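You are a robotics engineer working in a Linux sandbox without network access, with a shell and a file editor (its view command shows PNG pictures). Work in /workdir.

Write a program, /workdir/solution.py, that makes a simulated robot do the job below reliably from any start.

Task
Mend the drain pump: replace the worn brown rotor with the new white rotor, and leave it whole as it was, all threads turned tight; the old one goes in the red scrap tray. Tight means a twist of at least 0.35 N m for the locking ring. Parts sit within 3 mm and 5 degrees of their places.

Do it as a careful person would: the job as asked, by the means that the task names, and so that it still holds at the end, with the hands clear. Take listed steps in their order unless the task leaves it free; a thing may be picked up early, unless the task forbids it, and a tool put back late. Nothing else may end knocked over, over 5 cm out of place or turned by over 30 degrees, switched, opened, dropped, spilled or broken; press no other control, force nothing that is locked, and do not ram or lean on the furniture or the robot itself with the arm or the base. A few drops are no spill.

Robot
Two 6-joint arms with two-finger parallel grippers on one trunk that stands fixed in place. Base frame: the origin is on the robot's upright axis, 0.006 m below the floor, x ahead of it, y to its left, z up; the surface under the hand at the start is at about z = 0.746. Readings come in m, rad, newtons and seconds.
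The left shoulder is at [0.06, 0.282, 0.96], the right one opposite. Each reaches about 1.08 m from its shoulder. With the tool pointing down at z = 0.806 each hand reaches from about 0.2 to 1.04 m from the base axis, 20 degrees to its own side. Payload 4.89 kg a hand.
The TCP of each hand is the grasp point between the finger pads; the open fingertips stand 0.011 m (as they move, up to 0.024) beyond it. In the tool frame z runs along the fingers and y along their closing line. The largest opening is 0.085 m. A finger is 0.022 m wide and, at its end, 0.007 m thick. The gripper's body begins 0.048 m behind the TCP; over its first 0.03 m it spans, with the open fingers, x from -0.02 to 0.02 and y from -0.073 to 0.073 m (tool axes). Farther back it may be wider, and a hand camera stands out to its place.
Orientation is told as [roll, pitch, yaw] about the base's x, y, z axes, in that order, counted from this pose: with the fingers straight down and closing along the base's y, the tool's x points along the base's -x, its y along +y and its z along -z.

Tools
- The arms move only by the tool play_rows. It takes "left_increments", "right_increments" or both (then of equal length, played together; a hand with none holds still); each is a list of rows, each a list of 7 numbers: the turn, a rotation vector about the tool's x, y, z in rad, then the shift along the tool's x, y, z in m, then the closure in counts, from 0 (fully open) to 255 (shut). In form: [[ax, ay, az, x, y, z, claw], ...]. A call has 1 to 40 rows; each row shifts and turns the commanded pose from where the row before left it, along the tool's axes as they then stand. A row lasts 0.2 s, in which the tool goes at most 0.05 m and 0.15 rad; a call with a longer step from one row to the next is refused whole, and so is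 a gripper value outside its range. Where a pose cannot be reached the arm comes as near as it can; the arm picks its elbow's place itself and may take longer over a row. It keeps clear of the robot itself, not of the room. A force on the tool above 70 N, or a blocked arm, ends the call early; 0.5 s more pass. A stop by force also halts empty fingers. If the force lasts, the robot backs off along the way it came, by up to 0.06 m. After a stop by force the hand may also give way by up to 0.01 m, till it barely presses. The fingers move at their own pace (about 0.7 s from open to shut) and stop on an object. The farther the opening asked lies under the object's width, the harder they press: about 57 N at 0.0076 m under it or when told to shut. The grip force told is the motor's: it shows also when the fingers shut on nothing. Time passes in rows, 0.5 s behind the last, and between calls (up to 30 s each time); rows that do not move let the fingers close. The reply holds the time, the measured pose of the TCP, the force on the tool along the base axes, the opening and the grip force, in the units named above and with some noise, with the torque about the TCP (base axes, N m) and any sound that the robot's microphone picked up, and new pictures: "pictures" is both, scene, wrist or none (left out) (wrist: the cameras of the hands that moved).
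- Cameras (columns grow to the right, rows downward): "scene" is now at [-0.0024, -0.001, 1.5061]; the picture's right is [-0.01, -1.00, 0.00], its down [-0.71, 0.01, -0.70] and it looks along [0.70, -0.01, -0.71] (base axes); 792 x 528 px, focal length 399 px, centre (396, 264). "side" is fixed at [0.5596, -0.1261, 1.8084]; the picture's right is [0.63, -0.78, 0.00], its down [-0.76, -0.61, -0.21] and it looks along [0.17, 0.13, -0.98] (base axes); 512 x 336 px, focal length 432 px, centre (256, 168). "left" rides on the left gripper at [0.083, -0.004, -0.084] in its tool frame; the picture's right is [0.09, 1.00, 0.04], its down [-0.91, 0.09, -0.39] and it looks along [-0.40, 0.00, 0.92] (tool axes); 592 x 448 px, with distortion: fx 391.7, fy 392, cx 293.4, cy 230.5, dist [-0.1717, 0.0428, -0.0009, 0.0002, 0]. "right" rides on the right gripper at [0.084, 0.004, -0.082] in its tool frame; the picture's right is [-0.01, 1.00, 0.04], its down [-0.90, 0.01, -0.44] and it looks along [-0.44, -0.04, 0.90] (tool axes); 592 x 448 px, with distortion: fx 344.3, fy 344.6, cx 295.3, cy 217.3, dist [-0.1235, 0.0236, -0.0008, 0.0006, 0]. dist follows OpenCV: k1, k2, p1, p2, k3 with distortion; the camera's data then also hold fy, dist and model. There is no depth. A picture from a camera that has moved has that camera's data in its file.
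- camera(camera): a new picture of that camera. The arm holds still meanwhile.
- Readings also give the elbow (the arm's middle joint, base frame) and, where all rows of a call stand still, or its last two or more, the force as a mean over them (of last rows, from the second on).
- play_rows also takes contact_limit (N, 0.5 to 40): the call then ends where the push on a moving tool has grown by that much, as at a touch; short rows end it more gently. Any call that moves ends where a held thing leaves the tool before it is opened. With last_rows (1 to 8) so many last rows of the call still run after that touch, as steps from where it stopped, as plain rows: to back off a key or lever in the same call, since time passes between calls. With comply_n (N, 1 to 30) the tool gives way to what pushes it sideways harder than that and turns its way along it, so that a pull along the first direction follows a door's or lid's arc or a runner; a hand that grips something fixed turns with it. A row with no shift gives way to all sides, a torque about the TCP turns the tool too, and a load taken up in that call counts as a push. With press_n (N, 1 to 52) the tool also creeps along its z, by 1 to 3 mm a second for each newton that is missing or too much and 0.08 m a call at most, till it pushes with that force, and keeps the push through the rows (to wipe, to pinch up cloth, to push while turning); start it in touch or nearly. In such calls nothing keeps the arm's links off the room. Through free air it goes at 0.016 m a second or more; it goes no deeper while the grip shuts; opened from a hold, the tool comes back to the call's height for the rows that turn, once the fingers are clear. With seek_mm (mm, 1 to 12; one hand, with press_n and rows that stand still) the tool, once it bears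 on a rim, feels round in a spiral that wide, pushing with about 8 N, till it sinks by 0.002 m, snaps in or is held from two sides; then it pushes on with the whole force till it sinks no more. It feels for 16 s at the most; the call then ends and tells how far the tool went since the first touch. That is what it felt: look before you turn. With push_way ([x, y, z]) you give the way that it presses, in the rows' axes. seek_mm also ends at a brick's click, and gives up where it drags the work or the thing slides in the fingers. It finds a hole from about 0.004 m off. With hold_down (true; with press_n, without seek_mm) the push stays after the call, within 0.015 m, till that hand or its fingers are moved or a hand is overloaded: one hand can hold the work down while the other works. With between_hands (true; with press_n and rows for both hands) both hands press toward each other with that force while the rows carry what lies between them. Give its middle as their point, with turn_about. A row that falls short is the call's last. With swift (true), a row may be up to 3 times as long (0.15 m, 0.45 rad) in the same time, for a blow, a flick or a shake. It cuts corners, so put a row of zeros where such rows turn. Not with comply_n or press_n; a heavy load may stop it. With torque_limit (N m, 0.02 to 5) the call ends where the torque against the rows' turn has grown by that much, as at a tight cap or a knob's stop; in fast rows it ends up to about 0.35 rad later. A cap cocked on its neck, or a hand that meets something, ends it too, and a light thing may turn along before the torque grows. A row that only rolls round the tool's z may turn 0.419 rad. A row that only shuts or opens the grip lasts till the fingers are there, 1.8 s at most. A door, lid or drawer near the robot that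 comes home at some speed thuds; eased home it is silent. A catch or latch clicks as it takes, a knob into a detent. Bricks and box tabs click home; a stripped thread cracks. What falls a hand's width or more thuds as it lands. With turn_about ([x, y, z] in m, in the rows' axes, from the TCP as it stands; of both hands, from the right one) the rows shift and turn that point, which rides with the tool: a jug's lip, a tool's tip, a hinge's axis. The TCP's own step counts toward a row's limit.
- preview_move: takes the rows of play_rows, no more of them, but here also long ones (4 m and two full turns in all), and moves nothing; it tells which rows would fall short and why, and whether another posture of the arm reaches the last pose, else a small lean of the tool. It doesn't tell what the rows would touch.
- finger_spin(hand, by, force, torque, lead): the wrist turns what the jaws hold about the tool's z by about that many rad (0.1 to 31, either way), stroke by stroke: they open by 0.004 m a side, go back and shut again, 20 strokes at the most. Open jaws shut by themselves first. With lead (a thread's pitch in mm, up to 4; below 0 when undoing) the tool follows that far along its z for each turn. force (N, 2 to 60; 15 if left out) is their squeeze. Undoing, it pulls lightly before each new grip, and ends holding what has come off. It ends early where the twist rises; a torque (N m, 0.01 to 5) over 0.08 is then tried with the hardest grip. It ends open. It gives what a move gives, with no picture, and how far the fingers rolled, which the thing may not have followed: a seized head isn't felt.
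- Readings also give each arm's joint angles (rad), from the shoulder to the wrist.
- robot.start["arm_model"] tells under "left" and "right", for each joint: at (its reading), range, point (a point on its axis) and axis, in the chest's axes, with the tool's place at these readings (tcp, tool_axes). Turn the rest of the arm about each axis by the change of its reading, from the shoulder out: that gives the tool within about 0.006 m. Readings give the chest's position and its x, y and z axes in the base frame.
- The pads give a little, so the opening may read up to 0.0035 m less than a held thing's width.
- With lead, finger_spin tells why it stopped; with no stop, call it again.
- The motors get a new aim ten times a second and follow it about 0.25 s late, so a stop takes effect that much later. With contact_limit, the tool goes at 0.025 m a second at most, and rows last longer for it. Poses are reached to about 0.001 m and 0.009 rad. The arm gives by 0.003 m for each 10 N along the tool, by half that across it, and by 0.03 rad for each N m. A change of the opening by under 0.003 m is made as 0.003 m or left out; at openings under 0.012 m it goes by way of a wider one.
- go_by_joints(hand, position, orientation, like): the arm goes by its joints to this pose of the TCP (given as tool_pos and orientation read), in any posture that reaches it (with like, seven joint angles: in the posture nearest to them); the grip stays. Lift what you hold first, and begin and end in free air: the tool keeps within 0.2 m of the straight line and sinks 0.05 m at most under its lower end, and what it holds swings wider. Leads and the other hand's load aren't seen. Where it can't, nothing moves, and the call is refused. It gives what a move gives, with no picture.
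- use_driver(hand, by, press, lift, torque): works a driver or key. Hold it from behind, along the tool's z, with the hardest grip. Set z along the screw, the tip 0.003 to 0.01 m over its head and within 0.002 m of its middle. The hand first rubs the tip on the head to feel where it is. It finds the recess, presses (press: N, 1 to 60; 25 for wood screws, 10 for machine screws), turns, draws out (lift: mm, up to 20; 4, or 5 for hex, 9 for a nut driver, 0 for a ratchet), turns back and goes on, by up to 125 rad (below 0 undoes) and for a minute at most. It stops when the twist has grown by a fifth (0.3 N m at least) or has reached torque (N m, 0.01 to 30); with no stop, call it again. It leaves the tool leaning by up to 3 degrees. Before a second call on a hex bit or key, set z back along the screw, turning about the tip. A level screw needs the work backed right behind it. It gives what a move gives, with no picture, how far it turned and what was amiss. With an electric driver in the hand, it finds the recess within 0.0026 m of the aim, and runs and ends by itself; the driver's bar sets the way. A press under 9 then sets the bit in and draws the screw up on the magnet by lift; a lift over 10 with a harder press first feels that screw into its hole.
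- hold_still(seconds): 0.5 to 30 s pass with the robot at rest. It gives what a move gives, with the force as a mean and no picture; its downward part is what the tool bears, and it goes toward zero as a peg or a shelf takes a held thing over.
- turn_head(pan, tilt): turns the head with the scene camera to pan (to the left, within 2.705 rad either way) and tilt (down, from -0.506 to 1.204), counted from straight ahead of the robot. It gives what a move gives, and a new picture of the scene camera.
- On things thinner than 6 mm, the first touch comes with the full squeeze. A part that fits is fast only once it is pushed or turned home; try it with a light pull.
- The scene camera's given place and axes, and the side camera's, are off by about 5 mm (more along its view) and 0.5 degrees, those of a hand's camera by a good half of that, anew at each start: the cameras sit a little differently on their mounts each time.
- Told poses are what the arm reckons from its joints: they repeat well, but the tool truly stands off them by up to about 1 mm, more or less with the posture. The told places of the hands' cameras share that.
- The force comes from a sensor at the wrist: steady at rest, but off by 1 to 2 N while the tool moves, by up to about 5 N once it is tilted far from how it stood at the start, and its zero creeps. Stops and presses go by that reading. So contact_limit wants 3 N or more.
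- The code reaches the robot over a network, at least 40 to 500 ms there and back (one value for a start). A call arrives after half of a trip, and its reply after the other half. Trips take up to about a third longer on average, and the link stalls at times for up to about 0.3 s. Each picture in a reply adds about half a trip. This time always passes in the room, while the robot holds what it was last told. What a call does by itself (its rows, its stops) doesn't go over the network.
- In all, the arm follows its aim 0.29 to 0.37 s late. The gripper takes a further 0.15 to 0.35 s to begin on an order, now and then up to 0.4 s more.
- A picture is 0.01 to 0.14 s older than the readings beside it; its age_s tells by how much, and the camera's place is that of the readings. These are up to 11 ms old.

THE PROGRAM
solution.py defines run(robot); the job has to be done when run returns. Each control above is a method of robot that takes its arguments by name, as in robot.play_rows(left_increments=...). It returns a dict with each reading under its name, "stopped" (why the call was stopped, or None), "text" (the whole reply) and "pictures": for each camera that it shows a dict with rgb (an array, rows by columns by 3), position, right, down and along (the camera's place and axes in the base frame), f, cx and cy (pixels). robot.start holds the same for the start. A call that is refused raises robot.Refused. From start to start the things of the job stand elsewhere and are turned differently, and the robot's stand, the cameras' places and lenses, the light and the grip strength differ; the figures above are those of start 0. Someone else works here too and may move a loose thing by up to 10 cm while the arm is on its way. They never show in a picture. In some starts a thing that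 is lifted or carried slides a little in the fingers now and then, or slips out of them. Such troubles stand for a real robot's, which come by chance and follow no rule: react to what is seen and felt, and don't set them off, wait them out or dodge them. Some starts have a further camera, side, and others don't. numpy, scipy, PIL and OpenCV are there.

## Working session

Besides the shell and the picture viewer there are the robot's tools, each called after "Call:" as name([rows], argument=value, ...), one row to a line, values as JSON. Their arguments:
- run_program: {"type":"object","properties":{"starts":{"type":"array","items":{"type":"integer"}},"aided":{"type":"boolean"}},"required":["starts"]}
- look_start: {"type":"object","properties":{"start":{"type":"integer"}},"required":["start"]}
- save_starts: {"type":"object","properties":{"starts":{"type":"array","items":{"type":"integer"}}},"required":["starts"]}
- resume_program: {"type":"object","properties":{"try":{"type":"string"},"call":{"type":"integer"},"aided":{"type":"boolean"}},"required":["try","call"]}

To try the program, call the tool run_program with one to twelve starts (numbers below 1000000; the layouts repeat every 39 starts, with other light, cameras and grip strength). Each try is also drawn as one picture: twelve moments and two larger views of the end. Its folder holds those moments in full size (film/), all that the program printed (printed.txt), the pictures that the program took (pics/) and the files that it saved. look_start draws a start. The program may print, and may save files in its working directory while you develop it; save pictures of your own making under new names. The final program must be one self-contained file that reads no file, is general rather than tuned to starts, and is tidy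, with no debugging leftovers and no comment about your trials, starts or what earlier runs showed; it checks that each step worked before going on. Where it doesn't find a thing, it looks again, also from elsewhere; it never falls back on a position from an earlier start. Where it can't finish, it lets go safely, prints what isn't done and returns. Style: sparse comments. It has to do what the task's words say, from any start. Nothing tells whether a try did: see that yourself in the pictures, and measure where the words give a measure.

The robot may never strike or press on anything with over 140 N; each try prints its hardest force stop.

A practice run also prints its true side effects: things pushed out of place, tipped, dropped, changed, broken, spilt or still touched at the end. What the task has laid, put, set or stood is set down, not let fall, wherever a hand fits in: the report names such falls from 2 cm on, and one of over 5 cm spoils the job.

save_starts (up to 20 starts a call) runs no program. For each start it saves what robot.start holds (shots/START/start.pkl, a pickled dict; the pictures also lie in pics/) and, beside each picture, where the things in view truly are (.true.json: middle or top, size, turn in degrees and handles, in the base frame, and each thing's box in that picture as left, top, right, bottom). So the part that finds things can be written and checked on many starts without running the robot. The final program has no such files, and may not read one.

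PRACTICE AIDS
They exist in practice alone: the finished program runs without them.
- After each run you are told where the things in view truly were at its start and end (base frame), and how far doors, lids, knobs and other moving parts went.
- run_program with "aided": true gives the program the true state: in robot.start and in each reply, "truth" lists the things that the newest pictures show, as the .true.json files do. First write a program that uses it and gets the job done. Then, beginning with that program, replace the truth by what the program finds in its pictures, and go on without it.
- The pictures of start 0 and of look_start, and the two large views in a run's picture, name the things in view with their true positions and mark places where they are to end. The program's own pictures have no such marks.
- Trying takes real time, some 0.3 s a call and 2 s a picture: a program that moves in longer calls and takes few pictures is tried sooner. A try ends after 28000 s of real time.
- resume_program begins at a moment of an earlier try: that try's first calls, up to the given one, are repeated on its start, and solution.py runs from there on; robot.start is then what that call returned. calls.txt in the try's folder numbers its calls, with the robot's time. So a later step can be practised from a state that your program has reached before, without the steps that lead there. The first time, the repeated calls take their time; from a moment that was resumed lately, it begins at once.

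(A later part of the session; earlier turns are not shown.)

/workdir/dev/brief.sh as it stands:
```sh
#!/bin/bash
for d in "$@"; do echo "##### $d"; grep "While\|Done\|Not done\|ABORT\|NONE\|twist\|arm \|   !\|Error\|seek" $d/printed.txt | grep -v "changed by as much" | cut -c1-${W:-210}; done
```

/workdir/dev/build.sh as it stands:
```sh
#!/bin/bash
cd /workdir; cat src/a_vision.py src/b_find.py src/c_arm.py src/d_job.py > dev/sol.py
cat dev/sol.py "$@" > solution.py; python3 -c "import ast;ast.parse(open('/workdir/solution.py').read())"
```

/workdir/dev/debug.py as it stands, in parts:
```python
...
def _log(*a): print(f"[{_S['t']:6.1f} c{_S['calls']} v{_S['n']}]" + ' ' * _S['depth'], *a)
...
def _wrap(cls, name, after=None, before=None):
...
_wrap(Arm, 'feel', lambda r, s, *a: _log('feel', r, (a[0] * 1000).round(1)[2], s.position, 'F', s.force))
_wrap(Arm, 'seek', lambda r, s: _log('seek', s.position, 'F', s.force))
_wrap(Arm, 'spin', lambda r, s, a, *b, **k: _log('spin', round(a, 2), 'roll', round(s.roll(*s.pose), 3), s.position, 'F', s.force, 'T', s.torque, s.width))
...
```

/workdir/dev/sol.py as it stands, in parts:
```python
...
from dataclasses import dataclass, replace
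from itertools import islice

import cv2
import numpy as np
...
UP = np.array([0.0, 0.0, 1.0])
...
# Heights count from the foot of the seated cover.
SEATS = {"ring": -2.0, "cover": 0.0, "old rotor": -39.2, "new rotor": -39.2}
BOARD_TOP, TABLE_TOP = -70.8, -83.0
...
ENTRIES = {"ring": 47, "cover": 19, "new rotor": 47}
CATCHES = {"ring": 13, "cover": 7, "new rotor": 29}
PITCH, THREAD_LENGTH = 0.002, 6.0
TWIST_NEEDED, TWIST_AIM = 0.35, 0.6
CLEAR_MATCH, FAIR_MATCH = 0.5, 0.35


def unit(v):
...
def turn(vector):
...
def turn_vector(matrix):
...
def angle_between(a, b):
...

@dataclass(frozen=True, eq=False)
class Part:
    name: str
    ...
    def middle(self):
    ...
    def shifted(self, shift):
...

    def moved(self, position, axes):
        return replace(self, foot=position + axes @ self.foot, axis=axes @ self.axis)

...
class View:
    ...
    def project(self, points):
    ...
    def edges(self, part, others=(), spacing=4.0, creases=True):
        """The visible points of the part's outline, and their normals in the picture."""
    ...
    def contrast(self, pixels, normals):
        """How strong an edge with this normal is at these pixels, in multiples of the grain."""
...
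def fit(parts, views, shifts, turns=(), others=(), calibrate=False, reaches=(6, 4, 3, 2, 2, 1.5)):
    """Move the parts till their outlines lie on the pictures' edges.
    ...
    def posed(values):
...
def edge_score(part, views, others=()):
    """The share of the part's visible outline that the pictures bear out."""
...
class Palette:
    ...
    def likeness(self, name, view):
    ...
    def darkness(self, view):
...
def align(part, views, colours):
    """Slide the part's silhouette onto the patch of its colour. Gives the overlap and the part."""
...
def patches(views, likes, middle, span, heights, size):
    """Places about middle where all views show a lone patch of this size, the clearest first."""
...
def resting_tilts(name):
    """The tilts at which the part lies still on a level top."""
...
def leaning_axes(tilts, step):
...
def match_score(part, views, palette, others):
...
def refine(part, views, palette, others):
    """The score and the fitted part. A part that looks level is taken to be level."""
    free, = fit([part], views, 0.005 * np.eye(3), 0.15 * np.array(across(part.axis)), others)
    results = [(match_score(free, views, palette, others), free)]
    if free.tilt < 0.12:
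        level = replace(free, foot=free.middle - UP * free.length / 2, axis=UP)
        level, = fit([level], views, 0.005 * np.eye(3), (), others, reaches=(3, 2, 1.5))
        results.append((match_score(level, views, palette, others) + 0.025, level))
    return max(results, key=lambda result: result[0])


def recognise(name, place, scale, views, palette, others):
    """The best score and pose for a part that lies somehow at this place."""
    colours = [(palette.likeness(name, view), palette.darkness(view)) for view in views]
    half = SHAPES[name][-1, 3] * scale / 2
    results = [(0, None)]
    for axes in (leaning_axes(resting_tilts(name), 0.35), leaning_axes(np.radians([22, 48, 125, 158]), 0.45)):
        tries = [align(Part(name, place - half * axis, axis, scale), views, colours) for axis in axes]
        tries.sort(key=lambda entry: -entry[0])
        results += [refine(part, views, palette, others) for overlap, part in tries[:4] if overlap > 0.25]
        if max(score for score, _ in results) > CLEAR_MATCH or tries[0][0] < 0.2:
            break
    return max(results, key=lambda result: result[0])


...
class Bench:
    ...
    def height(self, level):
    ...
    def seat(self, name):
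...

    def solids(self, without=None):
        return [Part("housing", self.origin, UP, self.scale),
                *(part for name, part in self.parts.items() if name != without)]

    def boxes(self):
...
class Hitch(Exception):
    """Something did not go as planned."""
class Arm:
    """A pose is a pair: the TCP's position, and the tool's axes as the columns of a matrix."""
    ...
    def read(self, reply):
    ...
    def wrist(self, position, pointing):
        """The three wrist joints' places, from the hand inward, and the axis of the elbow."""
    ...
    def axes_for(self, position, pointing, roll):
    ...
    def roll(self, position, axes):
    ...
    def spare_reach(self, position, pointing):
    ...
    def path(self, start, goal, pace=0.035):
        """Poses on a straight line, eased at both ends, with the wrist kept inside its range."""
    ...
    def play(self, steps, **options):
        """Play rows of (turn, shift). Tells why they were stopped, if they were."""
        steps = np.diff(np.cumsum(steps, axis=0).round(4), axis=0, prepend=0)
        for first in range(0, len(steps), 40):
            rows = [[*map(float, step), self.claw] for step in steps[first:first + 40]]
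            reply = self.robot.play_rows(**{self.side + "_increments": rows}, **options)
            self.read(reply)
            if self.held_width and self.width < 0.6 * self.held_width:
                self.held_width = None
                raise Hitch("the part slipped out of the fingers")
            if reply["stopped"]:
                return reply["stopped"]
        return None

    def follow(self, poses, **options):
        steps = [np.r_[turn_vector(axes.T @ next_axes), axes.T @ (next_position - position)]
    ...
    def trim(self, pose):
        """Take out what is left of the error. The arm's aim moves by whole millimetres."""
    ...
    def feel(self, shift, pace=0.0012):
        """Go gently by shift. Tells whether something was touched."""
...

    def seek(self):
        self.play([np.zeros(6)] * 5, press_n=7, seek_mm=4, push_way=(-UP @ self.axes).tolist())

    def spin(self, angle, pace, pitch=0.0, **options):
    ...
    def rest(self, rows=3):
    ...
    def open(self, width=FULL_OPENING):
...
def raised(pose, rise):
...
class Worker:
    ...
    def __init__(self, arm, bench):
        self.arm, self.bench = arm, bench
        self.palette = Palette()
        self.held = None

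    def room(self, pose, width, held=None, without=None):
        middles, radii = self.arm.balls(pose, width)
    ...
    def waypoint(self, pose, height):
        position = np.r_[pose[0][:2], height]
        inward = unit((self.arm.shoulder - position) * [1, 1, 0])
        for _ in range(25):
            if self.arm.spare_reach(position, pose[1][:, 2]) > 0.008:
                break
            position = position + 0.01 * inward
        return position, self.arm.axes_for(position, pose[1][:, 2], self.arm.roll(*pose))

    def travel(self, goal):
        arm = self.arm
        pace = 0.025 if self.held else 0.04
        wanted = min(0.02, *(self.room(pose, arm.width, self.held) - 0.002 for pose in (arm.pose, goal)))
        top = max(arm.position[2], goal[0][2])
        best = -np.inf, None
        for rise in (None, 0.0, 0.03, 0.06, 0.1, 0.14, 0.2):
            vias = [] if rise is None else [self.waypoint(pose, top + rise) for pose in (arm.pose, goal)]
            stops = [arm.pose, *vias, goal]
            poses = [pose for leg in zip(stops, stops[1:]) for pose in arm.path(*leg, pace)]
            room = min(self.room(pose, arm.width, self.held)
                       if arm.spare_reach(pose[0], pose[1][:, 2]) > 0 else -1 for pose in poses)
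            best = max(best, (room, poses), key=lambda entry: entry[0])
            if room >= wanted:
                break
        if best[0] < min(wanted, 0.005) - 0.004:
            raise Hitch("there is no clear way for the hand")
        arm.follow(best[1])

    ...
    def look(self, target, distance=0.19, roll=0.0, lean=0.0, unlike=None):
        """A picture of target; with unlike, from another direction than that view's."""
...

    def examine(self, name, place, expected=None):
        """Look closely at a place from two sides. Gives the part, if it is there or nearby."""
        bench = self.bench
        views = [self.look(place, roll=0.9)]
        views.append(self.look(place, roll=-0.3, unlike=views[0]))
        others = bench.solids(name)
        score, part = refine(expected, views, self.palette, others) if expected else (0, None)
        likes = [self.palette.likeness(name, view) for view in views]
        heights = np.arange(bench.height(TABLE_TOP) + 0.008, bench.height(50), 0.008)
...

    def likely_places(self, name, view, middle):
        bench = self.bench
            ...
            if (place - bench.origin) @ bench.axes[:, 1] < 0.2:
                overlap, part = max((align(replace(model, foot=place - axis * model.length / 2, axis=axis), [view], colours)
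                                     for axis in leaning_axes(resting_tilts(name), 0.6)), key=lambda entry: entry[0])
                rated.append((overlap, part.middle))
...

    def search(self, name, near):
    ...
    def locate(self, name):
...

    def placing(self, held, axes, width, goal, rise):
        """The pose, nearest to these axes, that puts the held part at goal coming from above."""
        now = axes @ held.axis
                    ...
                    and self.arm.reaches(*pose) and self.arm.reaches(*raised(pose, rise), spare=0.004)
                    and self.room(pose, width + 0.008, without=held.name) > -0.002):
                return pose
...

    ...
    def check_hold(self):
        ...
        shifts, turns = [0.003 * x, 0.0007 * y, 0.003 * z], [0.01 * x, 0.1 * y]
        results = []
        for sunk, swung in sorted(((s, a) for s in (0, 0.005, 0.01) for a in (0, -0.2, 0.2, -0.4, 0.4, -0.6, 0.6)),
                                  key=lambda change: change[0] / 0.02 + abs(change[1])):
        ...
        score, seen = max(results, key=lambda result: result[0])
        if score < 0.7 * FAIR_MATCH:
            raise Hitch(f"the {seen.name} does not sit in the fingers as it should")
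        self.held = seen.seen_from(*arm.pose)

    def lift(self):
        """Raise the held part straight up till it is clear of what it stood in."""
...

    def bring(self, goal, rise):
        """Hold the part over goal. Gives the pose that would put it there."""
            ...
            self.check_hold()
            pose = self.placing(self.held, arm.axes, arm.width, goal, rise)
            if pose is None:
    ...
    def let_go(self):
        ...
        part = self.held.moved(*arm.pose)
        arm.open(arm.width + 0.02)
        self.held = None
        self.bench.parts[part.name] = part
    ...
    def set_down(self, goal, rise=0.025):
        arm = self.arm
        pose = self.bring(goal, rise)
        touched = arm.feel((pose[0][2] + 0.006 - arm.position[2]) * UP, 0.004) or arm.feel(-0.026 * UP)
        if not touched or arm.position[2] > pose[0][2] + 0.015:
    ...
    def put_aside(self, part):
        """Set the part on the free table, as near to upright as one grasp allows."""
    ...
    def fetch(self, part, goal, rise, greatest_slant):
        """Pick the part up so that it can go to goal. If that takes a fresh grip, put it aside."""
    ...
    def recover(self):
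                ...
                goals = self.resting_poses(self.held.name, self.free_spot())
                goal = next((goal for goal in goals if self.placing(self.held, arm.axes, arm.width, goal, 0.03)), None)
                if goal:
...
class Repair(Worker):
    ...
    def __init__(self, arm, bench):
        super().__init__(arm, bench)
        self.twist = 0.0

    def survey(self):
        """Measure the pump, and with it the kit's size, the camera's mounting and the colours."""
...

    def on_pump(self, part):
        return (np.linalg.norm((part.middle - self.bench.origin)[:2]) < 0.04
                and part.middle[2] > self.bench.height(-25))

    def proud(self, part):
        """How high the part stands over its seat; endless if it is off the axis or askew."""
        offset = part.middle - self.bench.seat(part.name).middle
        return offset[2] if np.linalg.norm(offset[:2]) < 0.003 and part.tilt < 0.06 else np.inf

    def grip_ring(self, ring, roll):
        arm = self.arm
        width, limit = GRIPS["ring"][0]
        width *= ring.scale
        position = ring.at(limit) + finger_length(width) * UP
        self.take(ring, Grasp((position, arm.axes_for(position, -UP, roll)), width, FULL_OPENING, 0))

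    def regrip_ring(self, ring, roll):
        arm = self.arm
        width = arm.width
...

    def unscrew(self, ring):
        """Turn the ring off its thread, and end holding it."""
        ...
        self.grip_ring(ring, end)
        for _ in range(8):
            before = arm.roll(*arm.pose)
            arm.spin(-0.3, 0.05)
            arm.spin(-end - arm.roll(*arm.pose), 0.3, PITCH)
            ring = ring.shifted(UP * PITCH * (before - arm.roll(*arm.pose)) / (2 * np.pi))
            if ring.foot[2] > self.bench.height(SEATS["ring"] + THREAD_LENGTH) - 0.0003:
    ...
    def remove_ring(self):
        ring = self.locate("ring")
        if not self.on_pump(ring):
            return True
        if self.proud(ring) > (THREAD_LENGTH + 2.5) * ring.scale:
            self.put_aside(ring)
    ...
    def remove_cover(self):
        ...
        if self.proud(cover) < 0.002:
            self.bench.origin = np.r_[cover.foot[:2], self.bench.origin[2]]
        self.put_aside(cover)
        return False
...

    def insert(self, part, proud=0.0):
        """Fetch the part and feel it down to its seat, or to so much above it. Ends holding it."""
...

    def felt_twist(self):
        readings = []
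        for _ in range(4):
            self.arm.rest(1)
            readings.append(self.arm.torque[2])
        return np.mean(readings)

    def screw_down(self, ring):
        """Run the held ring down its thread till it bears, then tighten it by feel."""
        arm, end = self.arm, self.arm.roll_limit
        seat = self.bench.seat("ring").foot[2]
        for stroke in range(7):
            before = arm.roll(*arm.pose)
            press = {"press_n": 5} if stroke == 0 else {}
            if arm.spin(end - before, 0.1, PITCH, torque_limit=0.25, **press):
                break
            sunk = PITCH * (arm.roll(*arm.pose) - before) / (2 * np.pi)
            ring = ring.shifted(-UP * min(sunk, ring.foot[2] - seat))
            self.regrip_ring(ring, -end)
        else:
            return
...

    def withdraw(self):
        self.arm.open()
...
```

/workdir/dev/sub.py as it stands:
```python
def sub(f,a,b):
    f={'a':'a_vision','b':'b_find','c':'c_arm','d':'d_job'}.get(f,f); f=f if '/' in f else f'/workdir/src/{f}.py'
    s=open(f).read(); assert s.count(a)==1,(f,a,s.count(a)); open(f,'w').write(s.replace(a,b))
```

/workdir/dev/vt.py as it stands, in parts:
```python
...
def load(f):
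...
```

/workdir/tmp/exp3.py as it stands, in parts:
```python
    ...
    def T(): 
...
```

View /workdir/tmp/o.png

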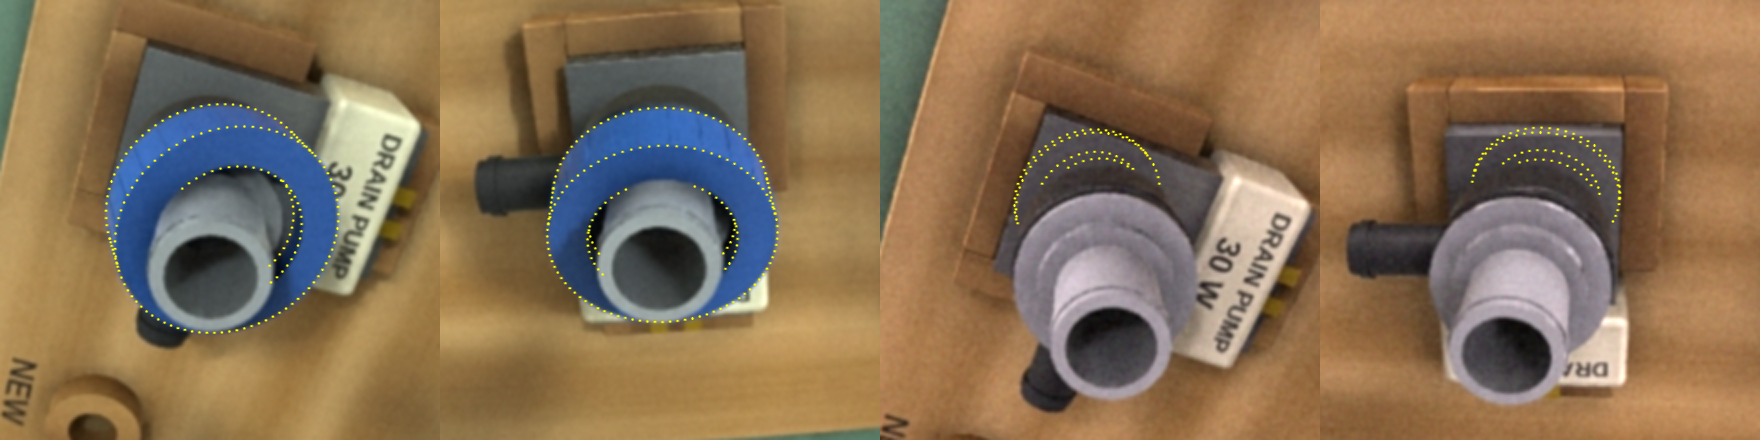

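```bash
cd /workdir/dev && cp -r ../src ../tmp/src_014 && cat > ../tmp/e1.py <<'E'
from sub import sub
s=open('/workdir/src/b_find.py').read()
a=s.index('def recognise('); b=s.index('@dataclass(frozen=True, eq=False)\nclass Box')
sub('b',s[a:b],'''def best_match(groups, judge):
    """Judge the guesses, group by group, till one is clearly right. Gives its score and part."""
    best = 0, None
    for group in groups:
        best = max([best, *map(judge, group)], key=itemgetter(0))
        if best[0] > CLEAR_MATCH:
            break
    return best


def sweep(part, views, others, span, rise=0):
    """Shift the part by up to so many millimetres, to where its outline meets the most edges."""
    shifts = 0.001 * np.mgrid[-span:span + 1, -span:span + 1, -rise:rise + 1].reshape(3, -1).T
    votes = np.zeros(len(shifts))
    for view in views:
        for point, normal in zip(*view.edges(part, others, 9, creases=False)):
            votes += np.minimum(view.contrast(view.project(point + shifts), normal), 6)
    return part.shifted(shifts[votes.argmax()])


def guesses_by_colour(model, place, views, colours):
    """Groups of poses in which a part at this place would fill its patch of colour."""
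    for axes in (leaning_axes(resting_tilts(model.name), 0.35), leaning_axes(np.radians([22, 48, 125, 158]), 0.45)):
        tries = [align(model.posed(place, axis), views, colours) for axis in axes]
        tries.sort(key=itemgetter(0), reverse=True)
        yield [align(part, views, colours)[1] for overlap, part in tries[:4] if overlap > 0.25]
        if tries[0][0] < 0.2:
            return


''')
sub('b','''        level = replace(free, foot=free.middle - UP * free.length / 2, axis=UP)
        level, = fit([level], views,''','''        level, = fit([free.posed(free.middle, UP)], views,''')
sub('b','''    return max(results, key=lambda result: result[0])


def best_match''','''    return max(results, key=itemgetter(0))


def best_match''')
sub('b','''    def solids(self, without=None):
        return [Part("housing", self.origin, UP, self.scale),
                *(part for name, part in self.parts.items() if name != without)]
''','''    def on_pump(self, part):
        return np.linalg.norm((part.middle - self.origin)[:2]) < 0.04 and part.middle[2] > self.height(-25)

    def proud(self, part):
        """How high the part stands over its seat; endless if it is askew or elsewhere."""
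        return part.foot[2] - self.seat(part.name).foot[2] if self.on_pump(part) and part.tilt < 0.06 else np.inf

    def centre_on(self, part):
        """The board is loose: follow the pump to where this part of it was seen."""
        shift = (part.foot - self.origin) * [1, 1, 0]
        for name, other in self.parts.items():
            if name != part.name and self.on_pump(other):
                self.parts[name] = other.shifted((part.middle - other.middle) * [1, 1, 0])
        self.origin = self.origin + shift

    def solids(self, without=None):
        return [part for part in (self.seat("housing"), *self.parts.values()) if part.name != without]
''')
sub('a','from itertools import islice\n','from itertools import islice\nfrom operator import itemgetter\n')
sub('a','SEATS = {"ring"','SEATS = {"housing": 0.0, "ring"')
sub('a','''    def moved(self, position, axes):''','''    def posed(self, middle, axis):
        return replace(self, foot=middle - axis * self.length / 2, axis=axis)

    def moved(self, position, axes):''')
sub('a','TWIST_NEEDED, TWIST_AIM = 0.35, 0.6\n','TWIST_NEEDED, TWIST_AIM = 0.35, 0.6\n# The push that keeps the loose work board from turning with the ring.\nHOLD_DOWN = 14\n')

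sub('c','''            if reply["stopped"]:
                return reply["stopped"]
''','''            if reply["stopped"]:
                return reply["stopped"]
            if "out of reach" in reply["text"]:
                raise Hitch("the arm fell short of its aim")
''')
sub('c','''    def seek(self):
        self.play([np.zeros(6)] * 5, press_n=7, seek_mm=4, push_way=(-UP @ self.axes).tolist())
''','''    def press(self, force, offsets=np.zeros((5, 3))):
        """Bear down with this force while passing through these offsets."""
        shifts = np.diff(offsets, axis=0, prepend=0) @ self.axes
        self.play(np.c_[np.zeros_like(shifts), shifts], press_n=force, push_way=(-UP @ self.axes).tolist())

    def stir(self, radius):
        """Bear down lightly and go round in a small circle, so that a caught part drops in."""
        angles = np.linspace(0, 2.5 * np.pi, 16)
        circle = radius * np.c_[np.cos(angles), np.sin(angles), np.zeros_like(angles)]
        self.press(4, np.pad(circle, ((3, 3), (0, 0))))
        self.press(1)
''')

sub('d','''        inward = unit((self.arm.shoulder - position) * [1, 1, 0])
        for _ in range(25):
            if self.arm.spare_reach(position, pose[1][:, 2]) > 0.008:
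                break
            position = position + 0.01 * inward
''','''        outward = (position - self.arm.shoulder) * [1, 1, 0]
        step = unit(outward) * (0.01 if np.linalg.norm(outward) < 0.45 else -0.01)
        for _ in range(25):
            if self.arm.spare_reach(position, pose[1][:, 2]) > 0.008:
                break
            position = position + step
''')
sub('d','''        best = -np.inf, None
        for rise''','''        least_spare = min(arm.spare_reach(arm.position, arm.axes[:, 2]) - 0.002, 0)
        best = -np.inf, None
        for rise''')
sub('d','''pose[1][:, 2]) > 0 else -1 for pose in poses)
            best = max(best, (room, poses), key=lambda entry: entry[0])''','''pose[1][:, 2]) > least_spare else -1 for pose in poses)
            best = max(best, (room, poses), key=itemgetter(0))''')
s=open('/workdir/src/d_job.py').read()
a=s.index('    def examine('); b=s.index('    def likely_places')
sub('d',s[a:b],'''    def close_views(self, place):
        first = self.look(place, roll=0.9)
        self.views = [first, self.look(place, roll=-0.3, unlike=first)]
        return self.views

    def guesses(self, name, place, expected):
        bench, views, model = self.bench, self.views, self.bench.seat(name)
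        colours = [(self.palette.likeness(name, view), self.palette.darkness(view)) for view in views]
        if expected:
            yield [expected]
            yield [sweep(expected, views, bench.solids(name), 14, 6), align(expected, views, colours)[1]]
        heights = np.arange(bench.height(TABLE_TOP) + 0.008, bench.height(50), 0.008)
        for patch in patches(views, [like for like, _ in colours], place, 0.13, heights, 2 * model.radius)[:3]:
            yield from guesses_by_colour(model, patch, views, colours)

    def examine(self, name, place, expected=None):
        """Look closely at a place from two sides. Gives the part, if it is there or nearby."""
        views, others = self.close_views(place), self.bench.solids(name)
        score, part = best_match(self.guesses(name, place, expected),
                                 lambda guess: refine(guess, views, self.palette, others))
        if score < FAIR_MATCH or part.lowest < self.bench.height(TABLE_TOP) - 0.006:
            return None
        return part

''')
sub('d','''                overlap, part = max((align(replace(model, foot=place - axis * model.length / 2, axis=axis), [view], colours)
                                     for axis in leaning_axes(resting_tilts(name), 0.6)), key=lambda entry: entry[0])''',
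'''                overlap, part = max((align(model.posed(place, axis), [view], colours)
                                     for axis in leaning_axes(resting_tilts(name), 0.6)), key=itemgetter(0))''')
sub('d','''        self.held = None

    def room''','''        self.held, self.views = None, []

    def room''')
s=open('/workdir/src/d_job.py').read()
a=s.index('        results = []\n        for sunk'); b=s.index('        if score < 0.7 * FAIR_MATCH:\n            raise Hitch(f"the {seen.name} does not sit')
sub('d',s[a:b],'''        slides = [0.003 * n * z for n in range(-3, 4)] + [0.003 * n * x for n in (-2, -1, 1, 2)]

        def judge(guess):
            fitted, = fit(fit([guess], views, shifts, reaches=(6, 4)), views, shifts, turns)
            doubt = 0.5 * angle_between(fitted.axis, expected.axis)
            return max(match_score(fitted, views, self.palette, ()) - doubt, 0.01), fitted

        score, seen = best_match(([expected.shifted(-pads).moved(pads + slide, turn(swing * y))
                                   for swing in swings for slide in slides]
                                  for swings in ((0,), (-0.5, -0.33, -0.16, 0.16, 0.33, 0.5))), judge)
''')
sub('d','''    def placing(self, held, axes, width, goal, rise):
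        """The pose, nearest to these axes, that puts the held part at goal coming from above."""''','''    def placing(self, held, axes, width, goal, rise, slack=0.0):
        """The pose, nearest to these axes, that puts the held part at goal, or at most slack above it."""''')
sub('d','self.room(pose, width + 0.008, without=held.name) > -0.002','self.room(raised(pose, slack), width + 0.008, without=held.name) > -0.002')
sub('d','def bring(self, goal, rise):','def bring(self, goal, rise, slack=0.0):')
sub('d','pose = self.placing(self.held, arm.axes, arm.width, goal, rise)','pose = self.placing(self.held, arm.axes, arm.width, goal, rise, slack)')
sub('d','pose = self.bring(goal, rise)\n','pose = self.bring(goal, rise, 0.01)\n')
sub('d','arm.axes, arm.width, goal, 0.03)), None)','arm.axes, arm.width, goal, 0.03, 0.008)), None)')
sub('d','''        arm.open(arm.width + 0.02)
        self.held = None''','''        gap = next((gap for gap in (0.02, 0.013) if self.room(arm.pose, arm.width + gap) > -0.001), 0.008)
        arm.open(arm.width + gap)
        self.held = None''')
s=open('/workdir/src/d_job.py').read()
a=s.index('    def on_pump('); b=s.index('    def grip_ring')
sub('d',s[a:b],'')
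s=open('/workdir/src/d_job.py').read().replace('self.on_pump(','self.bench.on_pump(').replace('self.proud(','self.bench.proud(')
open('/workdir/src/d_job.py','w').write(s)
sub('d','''        self.twist = 0.0

    def survey''','''        self.twist, self.checked = 0.0, None

    def survey''')
sub('d','''    def unscrew(self, ring):''','''    def felt_twist(self):
        readings = []
        for _ in range(4):
            self.arm.rest(1)
            readings.append(self.arm.torque[2])
        return np.mean(readings)

    def loosen(self):
        self.arm.press(HOLD_DOWN)
        for _ in range(3):
            self.arm.spin(-0.4, 0.04, press_n=HOLD_DOWN)
            loose = self.felt_twist() > -0.2
            if loose:
                break
        self.arm.press(1)
        if not loose:
            self.let_go()
            raise Hitch("the ring does not come loose")

    def unscrew(self, ring):''')
sub('d','''        for _ in range(8):
            before = arm.roll(*arm.pose)
            arm.spin(-0.3, 0.05)
            arm.spin(-end - arm.roll(*arm.pose), 0.3, PITCH)
            ring = ring.shifted(UP * PITCH * (before - arm.roll(*arm.pose)) / (2 * np.pi))''','''        self.loosen()
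        for _ in range(8):
            arm.spin(-end - arm.roll(*arm.pose), 0.3, PITCH)
            ring = ring.shifted(UP * PITCH * (end - arm.roll(*arm.pose)) / (2 * np.pi))''')
sub('d','''        self.twist = 0.0
        self.unscrew(ring)''','''        self.twist, self.checked = 0.0, None
        self.bench.centre_on(ring)
        self.unscrew(ring)''')
sub('d','''            self.bench.origin = np.r_[cover.foot[:2], self.bench.origin[2]]
''','''            self.bench.centre_on(cover)
''')
s=open('/workdir/src/d_job.py').read()
a=s.index('    def insert('); b=s.index('    def withdraw')
sub('d',s[a:b],'''    def find_housing(self, views):
        bench = self.bench
        housing, others = bench.seat("housing"), bench.solids("housing")

        def judge(guess):
            fitted, = fit([guess], views, 0.003 * np.eye(3)[:2], (), others)
            return edge_score(fitted, views, others), fitted

        score, housing = best_match(([sweep(housing, views, others, span)] for span in (12, 110)), judge)
        if score < FAIR_MATCH:
            raise Hitch("the pump's rim is not clear")
        bench.centre_on(housing)

    def check_base(self, name):
        """See where the pump is now, and that what belongs under this part is in order."""
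        beneath = {"cover": "new rotor", "ring": "cover"}.get(name)
        if beneath:
            return self.checked == beneath or self.mount(beneath)
        self.find_housing(self.close_views(self.bench.origin))
        return True

    def insert(self, name, proud=0.0):
        """Fetch the part and feel it down to its seat, or to so much above it."""
        if not self.check_base(name):
            return
        arm, goal = self.arm, self.bench.seat(name)
        entry = ENTRIES[name] * goal.scale
        if not self.fetch(self.locate(name), goal, entry + 0.012, 0.45):
            return
        self.checked = None
        for _ in range(2):
            pose = self.bring(goal, entry + 0.012)
            arm.trim(raised(pose, entry + 0.012))
            home = pose[0][2] + proud
            if not arm.feel(-(0.008 + entry - CATCHES[name] * goal.scale) * UP, 0.004):
                arm.feel((home - 0.004 - arm.position[2]) * UP, 0.0015)
            for radius, slack in ((0.0014, 0.0005), (0.0024, 0.002), (0.0034, 0.0025)):
                if arm.position[2] > home + slack:
                    arm.stir(radius)
            if arm.position[2] < home + 0.003:
                self.let_go()
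                return
            self.lift()
        raise Hitch(f"the {name} does not go into its seat")

    def mount(self, name):
        bench = self.bench
        if name not in bench.parts or not bench.on_pump(bench.parts[name]):
            self.insert(name)
            return False
        part = self.locate(name)
        if abs(bench.proud(part)) < 0.002:
            if name == "cover":
                bench.centre_on(part)
            else:
                self.find_housing(self.views)
            self.checked = name
            return True
        if bench.on_pump(part):
            self.put_aside(part)
        return False

    def run_down(self):
        """Run the held ring down its thread. Tells whether it came to bear."""
        arm, end = self.arm, self.arm.roll_limit
        for _ in range(7):
            bears = arm.spin(end - arm.roll(*arm.pose), 0.1, PITCH, torque_limit=0.25, press_n=5)
            arm.press(1)
            if bears:
                return True
            ring = self.held.moved(*arm.pose)
            self.regrip_ring(self.bench.seat("ring").shifted(UP * max(self.bench.proud(ring), 0)), -end)
        return False

    def tighten(self):
        arm = self.arm
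        if arm.roll(*arm.pose) > arm.roll_limit - 0.6:
            self.regrip_ring(self.held.moved(*arm.pose), 0)
        arm.press(HOLD_DOWN)
        for _ in range(16):
            arm.spin(0.026, 0.03)
            if arm.torque[2] > TWIST_NEEDED:
                self.twist = max(self.twist, self.felt_twist())
            if self.twist > TWIST_AIM:
                break
        arm.press(1)

    def fasten_ring(self):
        bench = self.bench
        thread = THREAD_LENGTH * bench.scale
        if "ring" not in bench.parts or not bench.on_pump(bench.parts["ring"]):
            self.insert("ring", thread)
            return False
        ring = self.locate("ring")
        tight = self.twist > 1.4 * TWIST_NEEDED
        if tight and bench.proud(ring) < 0.002:
            return True
        if tight or bench.proud(ring) > thread + 0.002:
            self.remove_ring()
            return False
        bench.centre_on(ring)
        self.grip_ring(ring, -self.arm.roll_limit)
        if self.run_down():
            self.tighten()
        self.let_go()
        return False

''')
sub('/workdir/dev/debug.py',"_wrap(Arm, 'seek', lambda r, s: _log('seek', s.position, 'F', s.force))","_wrap(Arm, 'stir', lambda r, s, a: _log('stir', a, s.position, 'F', s.force))\n_wrap(Bench, 'centre_on', None, lambda s, p: _log('centre', p.name, ((p.foot - s.origin) * 1000).round(1)))")
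E
./py ../tmp/e1.py && ./build.sh dev/debug.py && ./py -m pyflakes sol.py; grep -n "felt_twist" sol.py
```

```text
1259:    def felt_twist(self):
1270:            loose = self.felt_twist() > -0.2
1414:                self.twist = max(self.twist, self.felt_twist())
python3.13: No module named pyflakes
```

```bash
cd /workdir/dev && ./py - <<'E'
from sub import sub
sub('d','''            ring = self.held.moved(*arm.pose)
            self.regrip_ring(self.bench.seat("ring").shifted(UP * max(self.bench.proud(ring), 0)), -end)
''','''            proud = self.held.moved(*arm.pose).foot[2] - seat.foot[2]
            self.regrip_ring(seat.shifted(max(proud, 0) * UP), -end)
''')
sub('d','''        arm, end = self.arm, self.arm.roll_limit
        for _ in range(7):''','''        arm, end, seat = self.arm, self.arm.roll_limit, self.bench.seat("ring")
        for _ in range(7):''')
E
sed -i 's/\\|seek"/\\|stir\\|centre"/' brief.sh; ./build.sh dev/debug.py; df -h /workdir | tail -1; du -sh ../runs
```

```text
/dev/vda        252G  2.5G   79G   3% /
710M	../runs
```

Call:
run_program(starts=[1,36,2,3], aided=true)

```text
start 1: the program ran to its end; ended at 533 s after 276 calls; force stops 0; side effects: none; picture: runs/018_start1/film.png
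truly, at the start (base frame, m): white rotor middle [0.908, -0.215, 0.771], turned 59.0 degrees; pump cover middle [0.849, -0.019, 0.846], turned -49.0 degrees; locking ring middle [0.849, -0.019, 0.83], turned -49.0 degrees; red scrap tray top [0.762, 0.123, 0.758], turned 130.0 degrees; long silver link middle [0.69, 0.329, 0.755], turned -127.0 degrees; red scrap tray middle [0.762, 0.123, 0.766], turned 130.0 degrees
truly, at the end (base frame, m): white rotor middle [0.849, -0.019, 0.813], turned 57.0 degrees; pump cover middle [0.849, -0.019, 0.846], turned -57.0 degrees; locking ring middle [0.849, -0.019, 0.83], turned -13.0 degrees; worn brown rotor middle [0.758, 0.118, 0.787], turned -36.0 degrees; red scrap tray top [0.762, 0.123, 0.758], turned 130.0 degrees; pump motor middle [0.87, -0.015, 0.792], turned -50.0 degrees; pump work board middle [0.879, 0.007, 0.758], turned -49.0 degrees; red scrap tray middle [0.762, 0.123, 0.766], turned 130.0 degrees; brown carton back bottom flap middle [0.63, -0.114, 0.603], turned to 0.0 degrees (shut 90.0, open 0.0)
truly, parts that move: brown carton back bottom flap turns from 90 (shut) to 0 (open) degrees: 0 at the start, 0 to 0 on the way, 0 at the end

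start 36: the program ran to its end; ended at 194 s after 82 calls; force stops 0; side effects: none; picture: runs/018_start36/film.png
truly, at the start (base frame, m): white rotor middle [0.647, -0.655, 0.792], turned 39.0 degrees; pump cover middle [0.592, -0.462, 0.857], turned -87.0 degrees; locking ring middle [0.592, -0.462, 0.841], turned -33.0 degrees; red scrap tray top [0.613, -0.281, 0.766], turned 92.0 degrees; pump motor middle [0.612, -0.472, 0.801], turned -87.0 degrees; pump work board middle [0.633, -0.46, 0.766], turned -87.0 degrees; long silver link middle [0.639, -0.004, 0.762], turned 137.0 degrees
truly, at the end (base frame, m): white rotor middle [0.648, -0.655, 0.792], turned 39.0 degrees; pump cover middle [0.592, -0.463, 0.857], turned -87.0 degrees; locking ring middle [0.324, -0.457, 0.758], turned 5.0 degrees; red scrap tray top [0.613, -0.281, 0.766], turned 92.0 degrees; red scrap tray middle [0.613, -0.281, 0.776], turned 92.0 degrees

start 2: the program ran to its end; ended at 581 s after 289 calls; force stops 0; side effects: none; picture: runs/018_start2/film.png
truly, at the start (base frame, m): white rotor middle [0.909, -0.195, 0.783], turned 157.0 degrees; pump cover middle [0.81, -0.025, 0.843], turned -52.0 degrees; locking ring middle [0.81, -0.025, 0.828], turned -52.0 degrees; red scrap tray top [0.746, 0.112, 0.76], turned -71.0 degrees; red scrap tray middle [0.746, 0.112, 0.77], turned -71.0 degrees; pump motor middle [0.83, -0.021, 0.792], turned -52.0 degrees; long silver link middle [0.614, 0.452, 0.756], turned -121.0 degrees
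truly, at the end (base frame, m): white rotor middle [0.811, -0.024, 0.812], turned 155.0 degrees; pump cover middle [0.811, -0.024, 0.843], turned -53.0 degrees; locking ring middle [0.81, -0.024, 0.828], turned 116.0 degrees; worn brown rotor middle [0.746, 0.113, 0.788], turned -20.0 degrees; red scrap tray top [0.747, 0.113, 0.76], turned -71.0 degrees; pump motor middle [0.83, -0.021, 0.792], turned -53.0 degrees; pump work board middle [0.84, -0.001, 0.76], turned -52.0 degrees; red scrap tray middle [0.747, 0.113, 0.77], turned -71.0 degrees; long silver link middle [0.614, 0.452, 0.756], turned -121.0 degrees

start 3: the program ran to its end; ended at 591 s after 279 calls; force stops 0; side effects: none; picture: runs/018_start3/film.png
truly, at the start (base frame, m): white rotor middle [0.905, -0.15, 0.775], turned -173.0 degrees; pump cover middle [0.796, -0.021, 0.84], turned -41.0 degrees; locking ring middle [0.796, -0.021, 0.825], turned -173.0 degrees; worn brown rotor middle [0.796, -0.021, 0.806], turned -41.0 degrees; red scrap tray top [0.678, 0.081, 0.749], turned -40.0 degrees; long silver link middle [0.571, 0.31, 0.745], turned -88.0 degrees; red scrap tray middle [0.678, 0.081, 0.758], turned -40.0 degrees; pump motor middle [0.817, -0.014, 0.784], turned -41.0 degrees; pump work board middle [0.823, 0.01, 0.749], turned -41.0 degrees; drain pump leaflet middle [0.948, 0.254, 0.865], turned -42.0 degrees
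truly, at the end (base frame, m): white rotor middle [0.796, -0.022, 0.806], turned -178.0 degrees; pump cover middle [0.796, -0.021, 0.839], turned -43.0 degrees; locking ring middle [0.796, -0.022, 0.824], turned -11.0 degrees; worn brown rotor middle [0.676, 0.079, 0.779], turned -43.0 degrees; red scrap tray top [0.678, 0.081, 0.749], turned -40.0 degrees; pump motor middle [0.817, -0.014, 0.784], turned -42.0 degrees; pump work board middle [0.823, 0.009, 0.749], turned -41.0 degrees; red scrap tray middle [0.678, 0.081, 0.758], turned -40.0 degrees; long silver link middle [0.571, 0.31, 0.745], turned -88.0 degrees
```

```bash
cd /workdir; W=150 dev/brief.sh runs/018_start{1,2,3}; sed -n '/took ring/,$p' runs/018_start36/printed.txt | grep -v "spin\|  T " | cut -c1-200 | head -30
```

```text
##### runs/018_start1
[   4.0 c1 v0] arm right rough [ 0.8296 -0.0161  0.8367]
[  55.9 c27 v13] centre ring [-0.3  0.1 -2. ]
[  80.1 c41 v15] twist 0.03
[ 164.0 c76 v21] centre cover [-0.5 -0.1  0.3]
[ 259.8 c133 v41] centre housing [ 0.6 -0.4  0. ]
[ 307.0 c158 v49] centre housing [ 0.  -0.2  0. ]
[ 343.6 c177 v55] stir 0.0014 [ 0.8484 -0.0194  0.8717] F [ 0.73 -0.2   2.02]
[ 350.4 c179 v55] stir 0.0024 [ 0.8482 -0.0194  0.8694] F [1.21 0.82 1.23]
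[ 362.5 c186 v57] centre cover [-0.1 -0.   0.2]
[ 402.0 c206 v63] stir 0.0014 [ 0.8479 -0.0187  0.851 ] F [2.66 0.92 1.74]
[ 413.2 c213 v65] centre ring [-0.   0.4  2.6]
[ 481.0 c234 v67]    ! stopped in row 5 (right hand): the torque grew by the amount asked
[ 488.9 c241 v67] twist 0.23
[ 493.4 c246 v67] twist 0.36
[ 498.0 c251 v67] twist 0.58
[ 502.6 c256 v67] twist 0.6
[ 507.1 c261 v67] twist 0.73
Done: the new rotor is in, the ring is tight (0.73 N m), the worn rotor is in the tray.
##### runs/018_start2
[   4.4 c1 v0] arm right rough [ 0.7761 -0.0121  0.8381]
[  57.3 c27 v13] centre ring [-0.4  0.1 -1.8]
[  80.5 c39 v15] twist -0.04
[ 174.0 c77 v21] centre cover [ 0.4 -0.  -0.2]
[ 286.0 c139 v44] centre housing [-0.3  0.5  0. ]
[ 335.5 c164 v52] centre housing [ 0.1 -0.2  0. ]
[ 374.8 c184 v58] stir 0.0014 [ 0.8101 -0.0255  0.8684] F [-0.33  0.49  1.78]
[ 387.3 c191 v60] centre cover [0.3 0.1 0.1]
[ 433.7 c217 v68] centre ring [-0.6 -0.1  3.9]
[ 520.7 c242 v70]    ! stopped in row 28 (right hand): the torque grew by the amount asked
[ 529.1 c249 v70] twist 0.35
[ 534.0 c254 v70] twist 0.25
[ 539.0 c259 v70] twist 0.46
[ 544.0 c264 v70] twist 0.54
[ 548.9 c269 v70] twist 0.54
[ 553.8 c274 v70] twist 0.7
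Done: the new rotor is in, the ring is tight (0.70 N m), the worn rotor is in the tray.
##### runs/018_start3
[   4.2 c1 v0] arm right rough [ 0.7733 -0.0252  0.8365]
[  59.0 c27 v13] centre ring [ 0.2 -0.  -1.2]
[  83.4 c39 v15] twist -0.02
[ 163.1 c71 v21] centre cover [-0.1  0.1  0. ]
[ 276.1 c133 v43] centre housing [-0.1 -0.1  0. ]
[ 324.1 c157 v51] centre housing [ 0. -0.  0.]
[ 364.3 c176 v57] stir 0.0014 [ 0.7963 -0.0212  0.864 ] F [-0.06  0.36  2.12]
[ 371.4 c178 v57] stir 0.0024 [ 0.7962 -0.0211  0.8641] F [-0.03 -0.06  1.27]
[ 378.6 c180 v57] stir 0.0034 [ 0.7962 -0.0208  0.8617] F [-0.33 -0.74  1.63]
[ 391.3 c187 v59] centre cover [-0.1  0.3 -0. ]
[ 433.1 c207 v65] stir 0.0014 [ 0.7953 -0.022   0.843 ] F [ 0.13 -0.4   1.32]
[ 445.2 c214 v67] centre ring [-0.5 -0.6  4.1]
[ 538.7 c242 v69]    ! stopped in row 34 (right hand): the torque grew by the amount asked
[ 547.7 c249 v69] twist 0.26
[ 553.0 c254 v69] twist 0.4
[ 558.3 c259 v69] twist 0.55
[ 563.8 c264 v69] twist 0.63
Done: the new rotor is in, the ring is tight (0.63 N m), the worn rotor is in the tray.
[  78.1 c35 v15] took ring slant 0 tilt 0 roll 2.8 w 0.0588 0.0592 in hand [ 0.3  0.3 22. ] F [0.5  0.28 0.43]
[  87.2 c41 v15] twist -0.04
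[ 135.7 c59 v15] feel False 4.0 [ 0.5915 -0.4627  0.8667] F [ 0.6  0.3 -0.6]
[ 140.0 c62 v16] hold ring mid [ 0.5912 -0.4626  0.9015] tilt 0.6  ERR [0.2 0.4 0.5] truetilt 0 yaw 172.0 in hand [-0.4  0.2 22.5] [0.5 0.1] best 0.78 of 11 first [0.11, 0.15]
While trying to take off the locking ring: the ring cannot be put in place as it is held.
[ 150.3 c65 v17] spot [ 0.4232 -0.342   0.7505] local [-0.1296 -0.1618 -0.0848]
While trying to take off the locking ring: the arm fell short of its aim.
While trying to take off the locking ring: the arm fell short of its aim.
While trying to take off the locking ring: the arm fell short of its aim.
While trying to take off the locking ring: the arm fell short of its aim.
ABORT
                                                                                                                                                                                                        
```

```bash
cd /workdir/dev && cat >> vt.py <<'E'
class FakeRobot:
    def __init__(s,n): s.start=pickle.load(open(f'/workdir/shots/{n}/start.pkl','rb'))
    class Refused(Exception): pass
E
./py - <<'E'
from vt import *
r=FakeRobot(36); a=Arm(r,'right'); m=r.start['arm_model']['right']
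print(a.shoulder,a.hand_length,a.wrist_length,a.wrist_aside,a.length); print(np.array(m['point'])); print(np.array(m['axis'])); print(m['at'])
for p in ([0.322,-0.438,0.802],[0.433,-0.462,0.772],[0.433,-0.462,0.9],[0.423,-0.342,0.772],[0.188,-0.068,0.806]):
    j,_=a.wrist(np.array(p),-UP); print(p,np.linalg.norm(j[2]-a.shoulder),j[2]-a.shoulder)
E
tail -20 ../runs/018_start36/calls.txt
```

```text
[ 0.0601 -0.42    0.9602] 0.24209999999999998 0.09990175173639346 0.13412564999999999 0.8170126395777574
[[ 0.06   -0.42    0.    ]
 [ 0.1369 -0.3054  0.    ]
 [ 0.1369 -0.3054  0.    ]
 [-0.0671 -0.3262  0.3946]
 [ 0.2581 -0.5446  0.4091]
 [ 0.3289 -0.4391  0.4091]
 [ 0.4119 -0.4948  0.3091]]
[[ 0.      0.      1.    ]
 [ 0.5574  0.8303  0.    ]
 [ 0.      0.      0.    ]
 [ 0.5574  0.8303  0.    ]
 [-0.5574 -0.8303  0.    ]
 [-0.8303  0.5574  0.    ]
 [ 0.      0.0001 -1.    ]]
[-0.59114, -0.38048, 0.0, 1.91428, 1.5338, 1.57062, -0.59149]
[0.322, -0.438, 0.802] 0.15118296485917365 [ 0.1035 -0.0715  0.0839]
[0.433, -0.462, 0.772] 0.2562992370816101 [ 0.2225 -0.1152  0.0539]
[0.433, -0.462, 0.9] 0.3096315535093531 [ 0.2225 -0.1152  0.1819]
[0.423, -0.342, 0.772] 0.25203711435750986 [ 0.2431 -0.0387  0.0539]
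[0.188, -0.068, 0.806] 0.26478891074774974 [0.1637 0.1886 0.0879]
63 142.0 s play_rows
64 150.3 s play_rows
65 150.5 s camera
66 159.5 s play_rows
67 164.7 s play_rows
68 166.3 s play_rows
69 169.8 s play_rows
70 170.1 s camera
71 173.7 s play_rows
72 173.9 s camera
73 176.7 s play_rows
74 179.5 s play_rows
75 179.7 s camera
76 182.5 s play_rows
77 184.9 s play_rows
78 185.1 s camera
79 187.9 s play_rows
80 190.5 s play_rows
81 190.7 s camera
82 193.5 s play_rows
```

View /workdir/runs/018_start36/film.png

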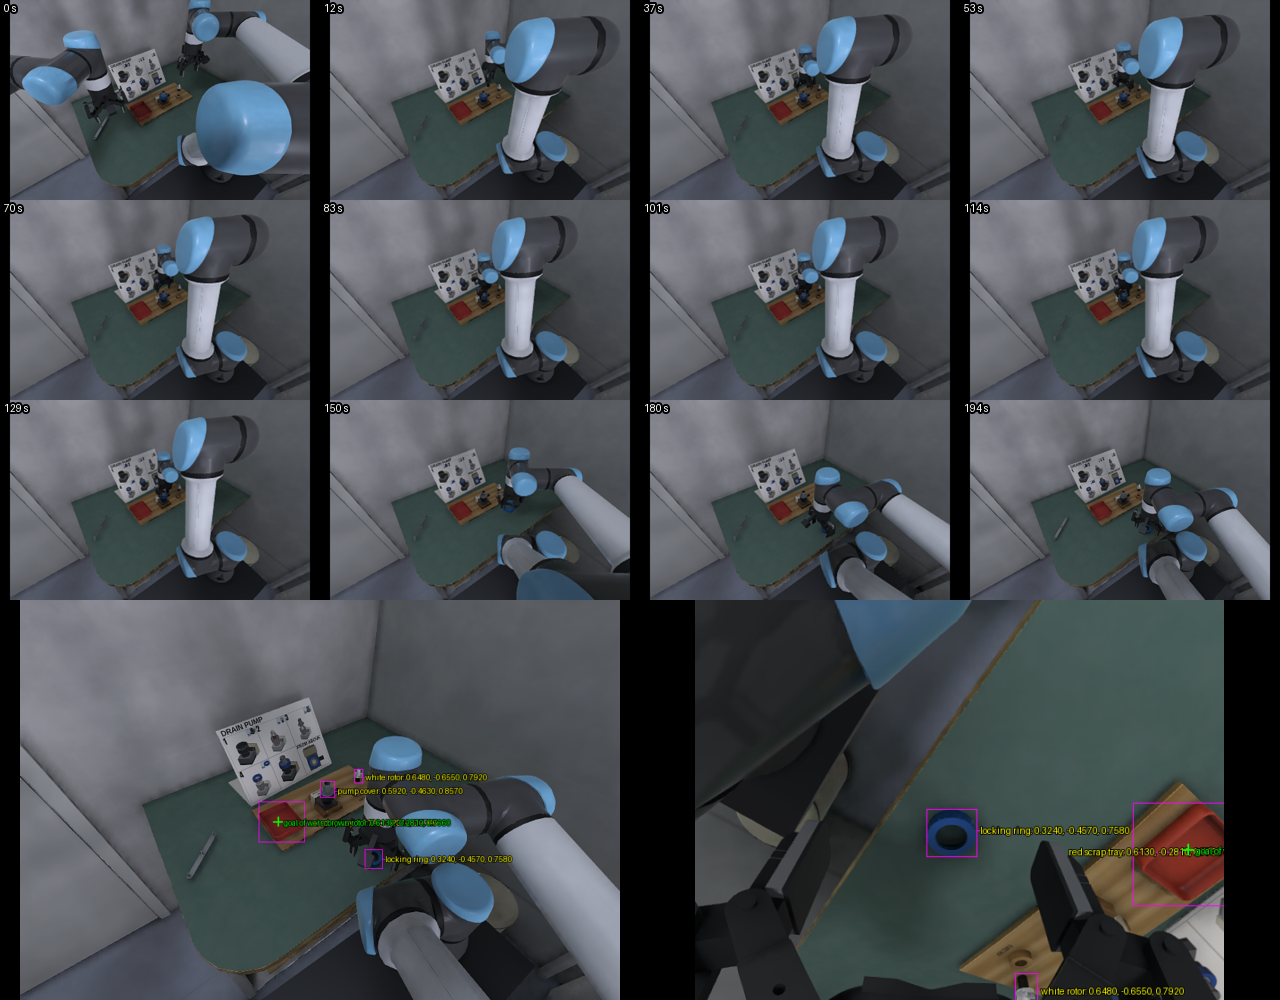

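```bash
cd /workdir && cat > tmp/exp4.py <<'E'
import re
def run(robot):
    a=Arm(robot,'right')
    for head in (0.0,0.8):
      for z in (0.77,0.9,1.05):
        for lean in (-0.7,0,0.7):
            out=f'head {head} z {z} lean {lean}:'
            o=np.array([np.cos(head),np.sin(head),0]); pt=np.sin(lean)*o-np.cos(lean)*UP
            for roll in (-2.7,-1.4,0,1.4):
                ds=np.arange(0.7,0.1,-0.02)
                ps=[np.r_[a.shoulder[:2],z]+o*d for d in ds]
                poses=[(p,a.axes_for(p,pt,roll)) for p in ps]
                pre=a.path(a.pose,poses[0]); pre=pre[::-1][::(len(pre)+7)//8][::-1][:-1]
                al=pre+poses
                steps=[[*map(float,np.r_[turn_vector(R.T@R2),R.T@(p2-p)]),0] for (p,R),(p2,R2) in zip([a.pose,*al],al)]
                t=robot.preview_move(right_increments=steps)['text']
                m=re.search(r'fall short: row (\d+)',t)
                if m:
                    i=int(m[1])-1-len(pre)
                    if i<0: out+=' pre |'; continue
                    j,_=a.wrist(ps[i],pt); out+=f" d{ds[i]:.2f} s{np.linalg.norm(j[2]-a.shoulder):.2f} h{np.linalg.norm((j[2]-a.shoulder)[:2]):.2f}{'B' if 'body' in t else ''} |"
                else: out+=' none |'
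            print(out)
E
dev/build.sh tmp/exp4.py
```

```text
(no output)
```

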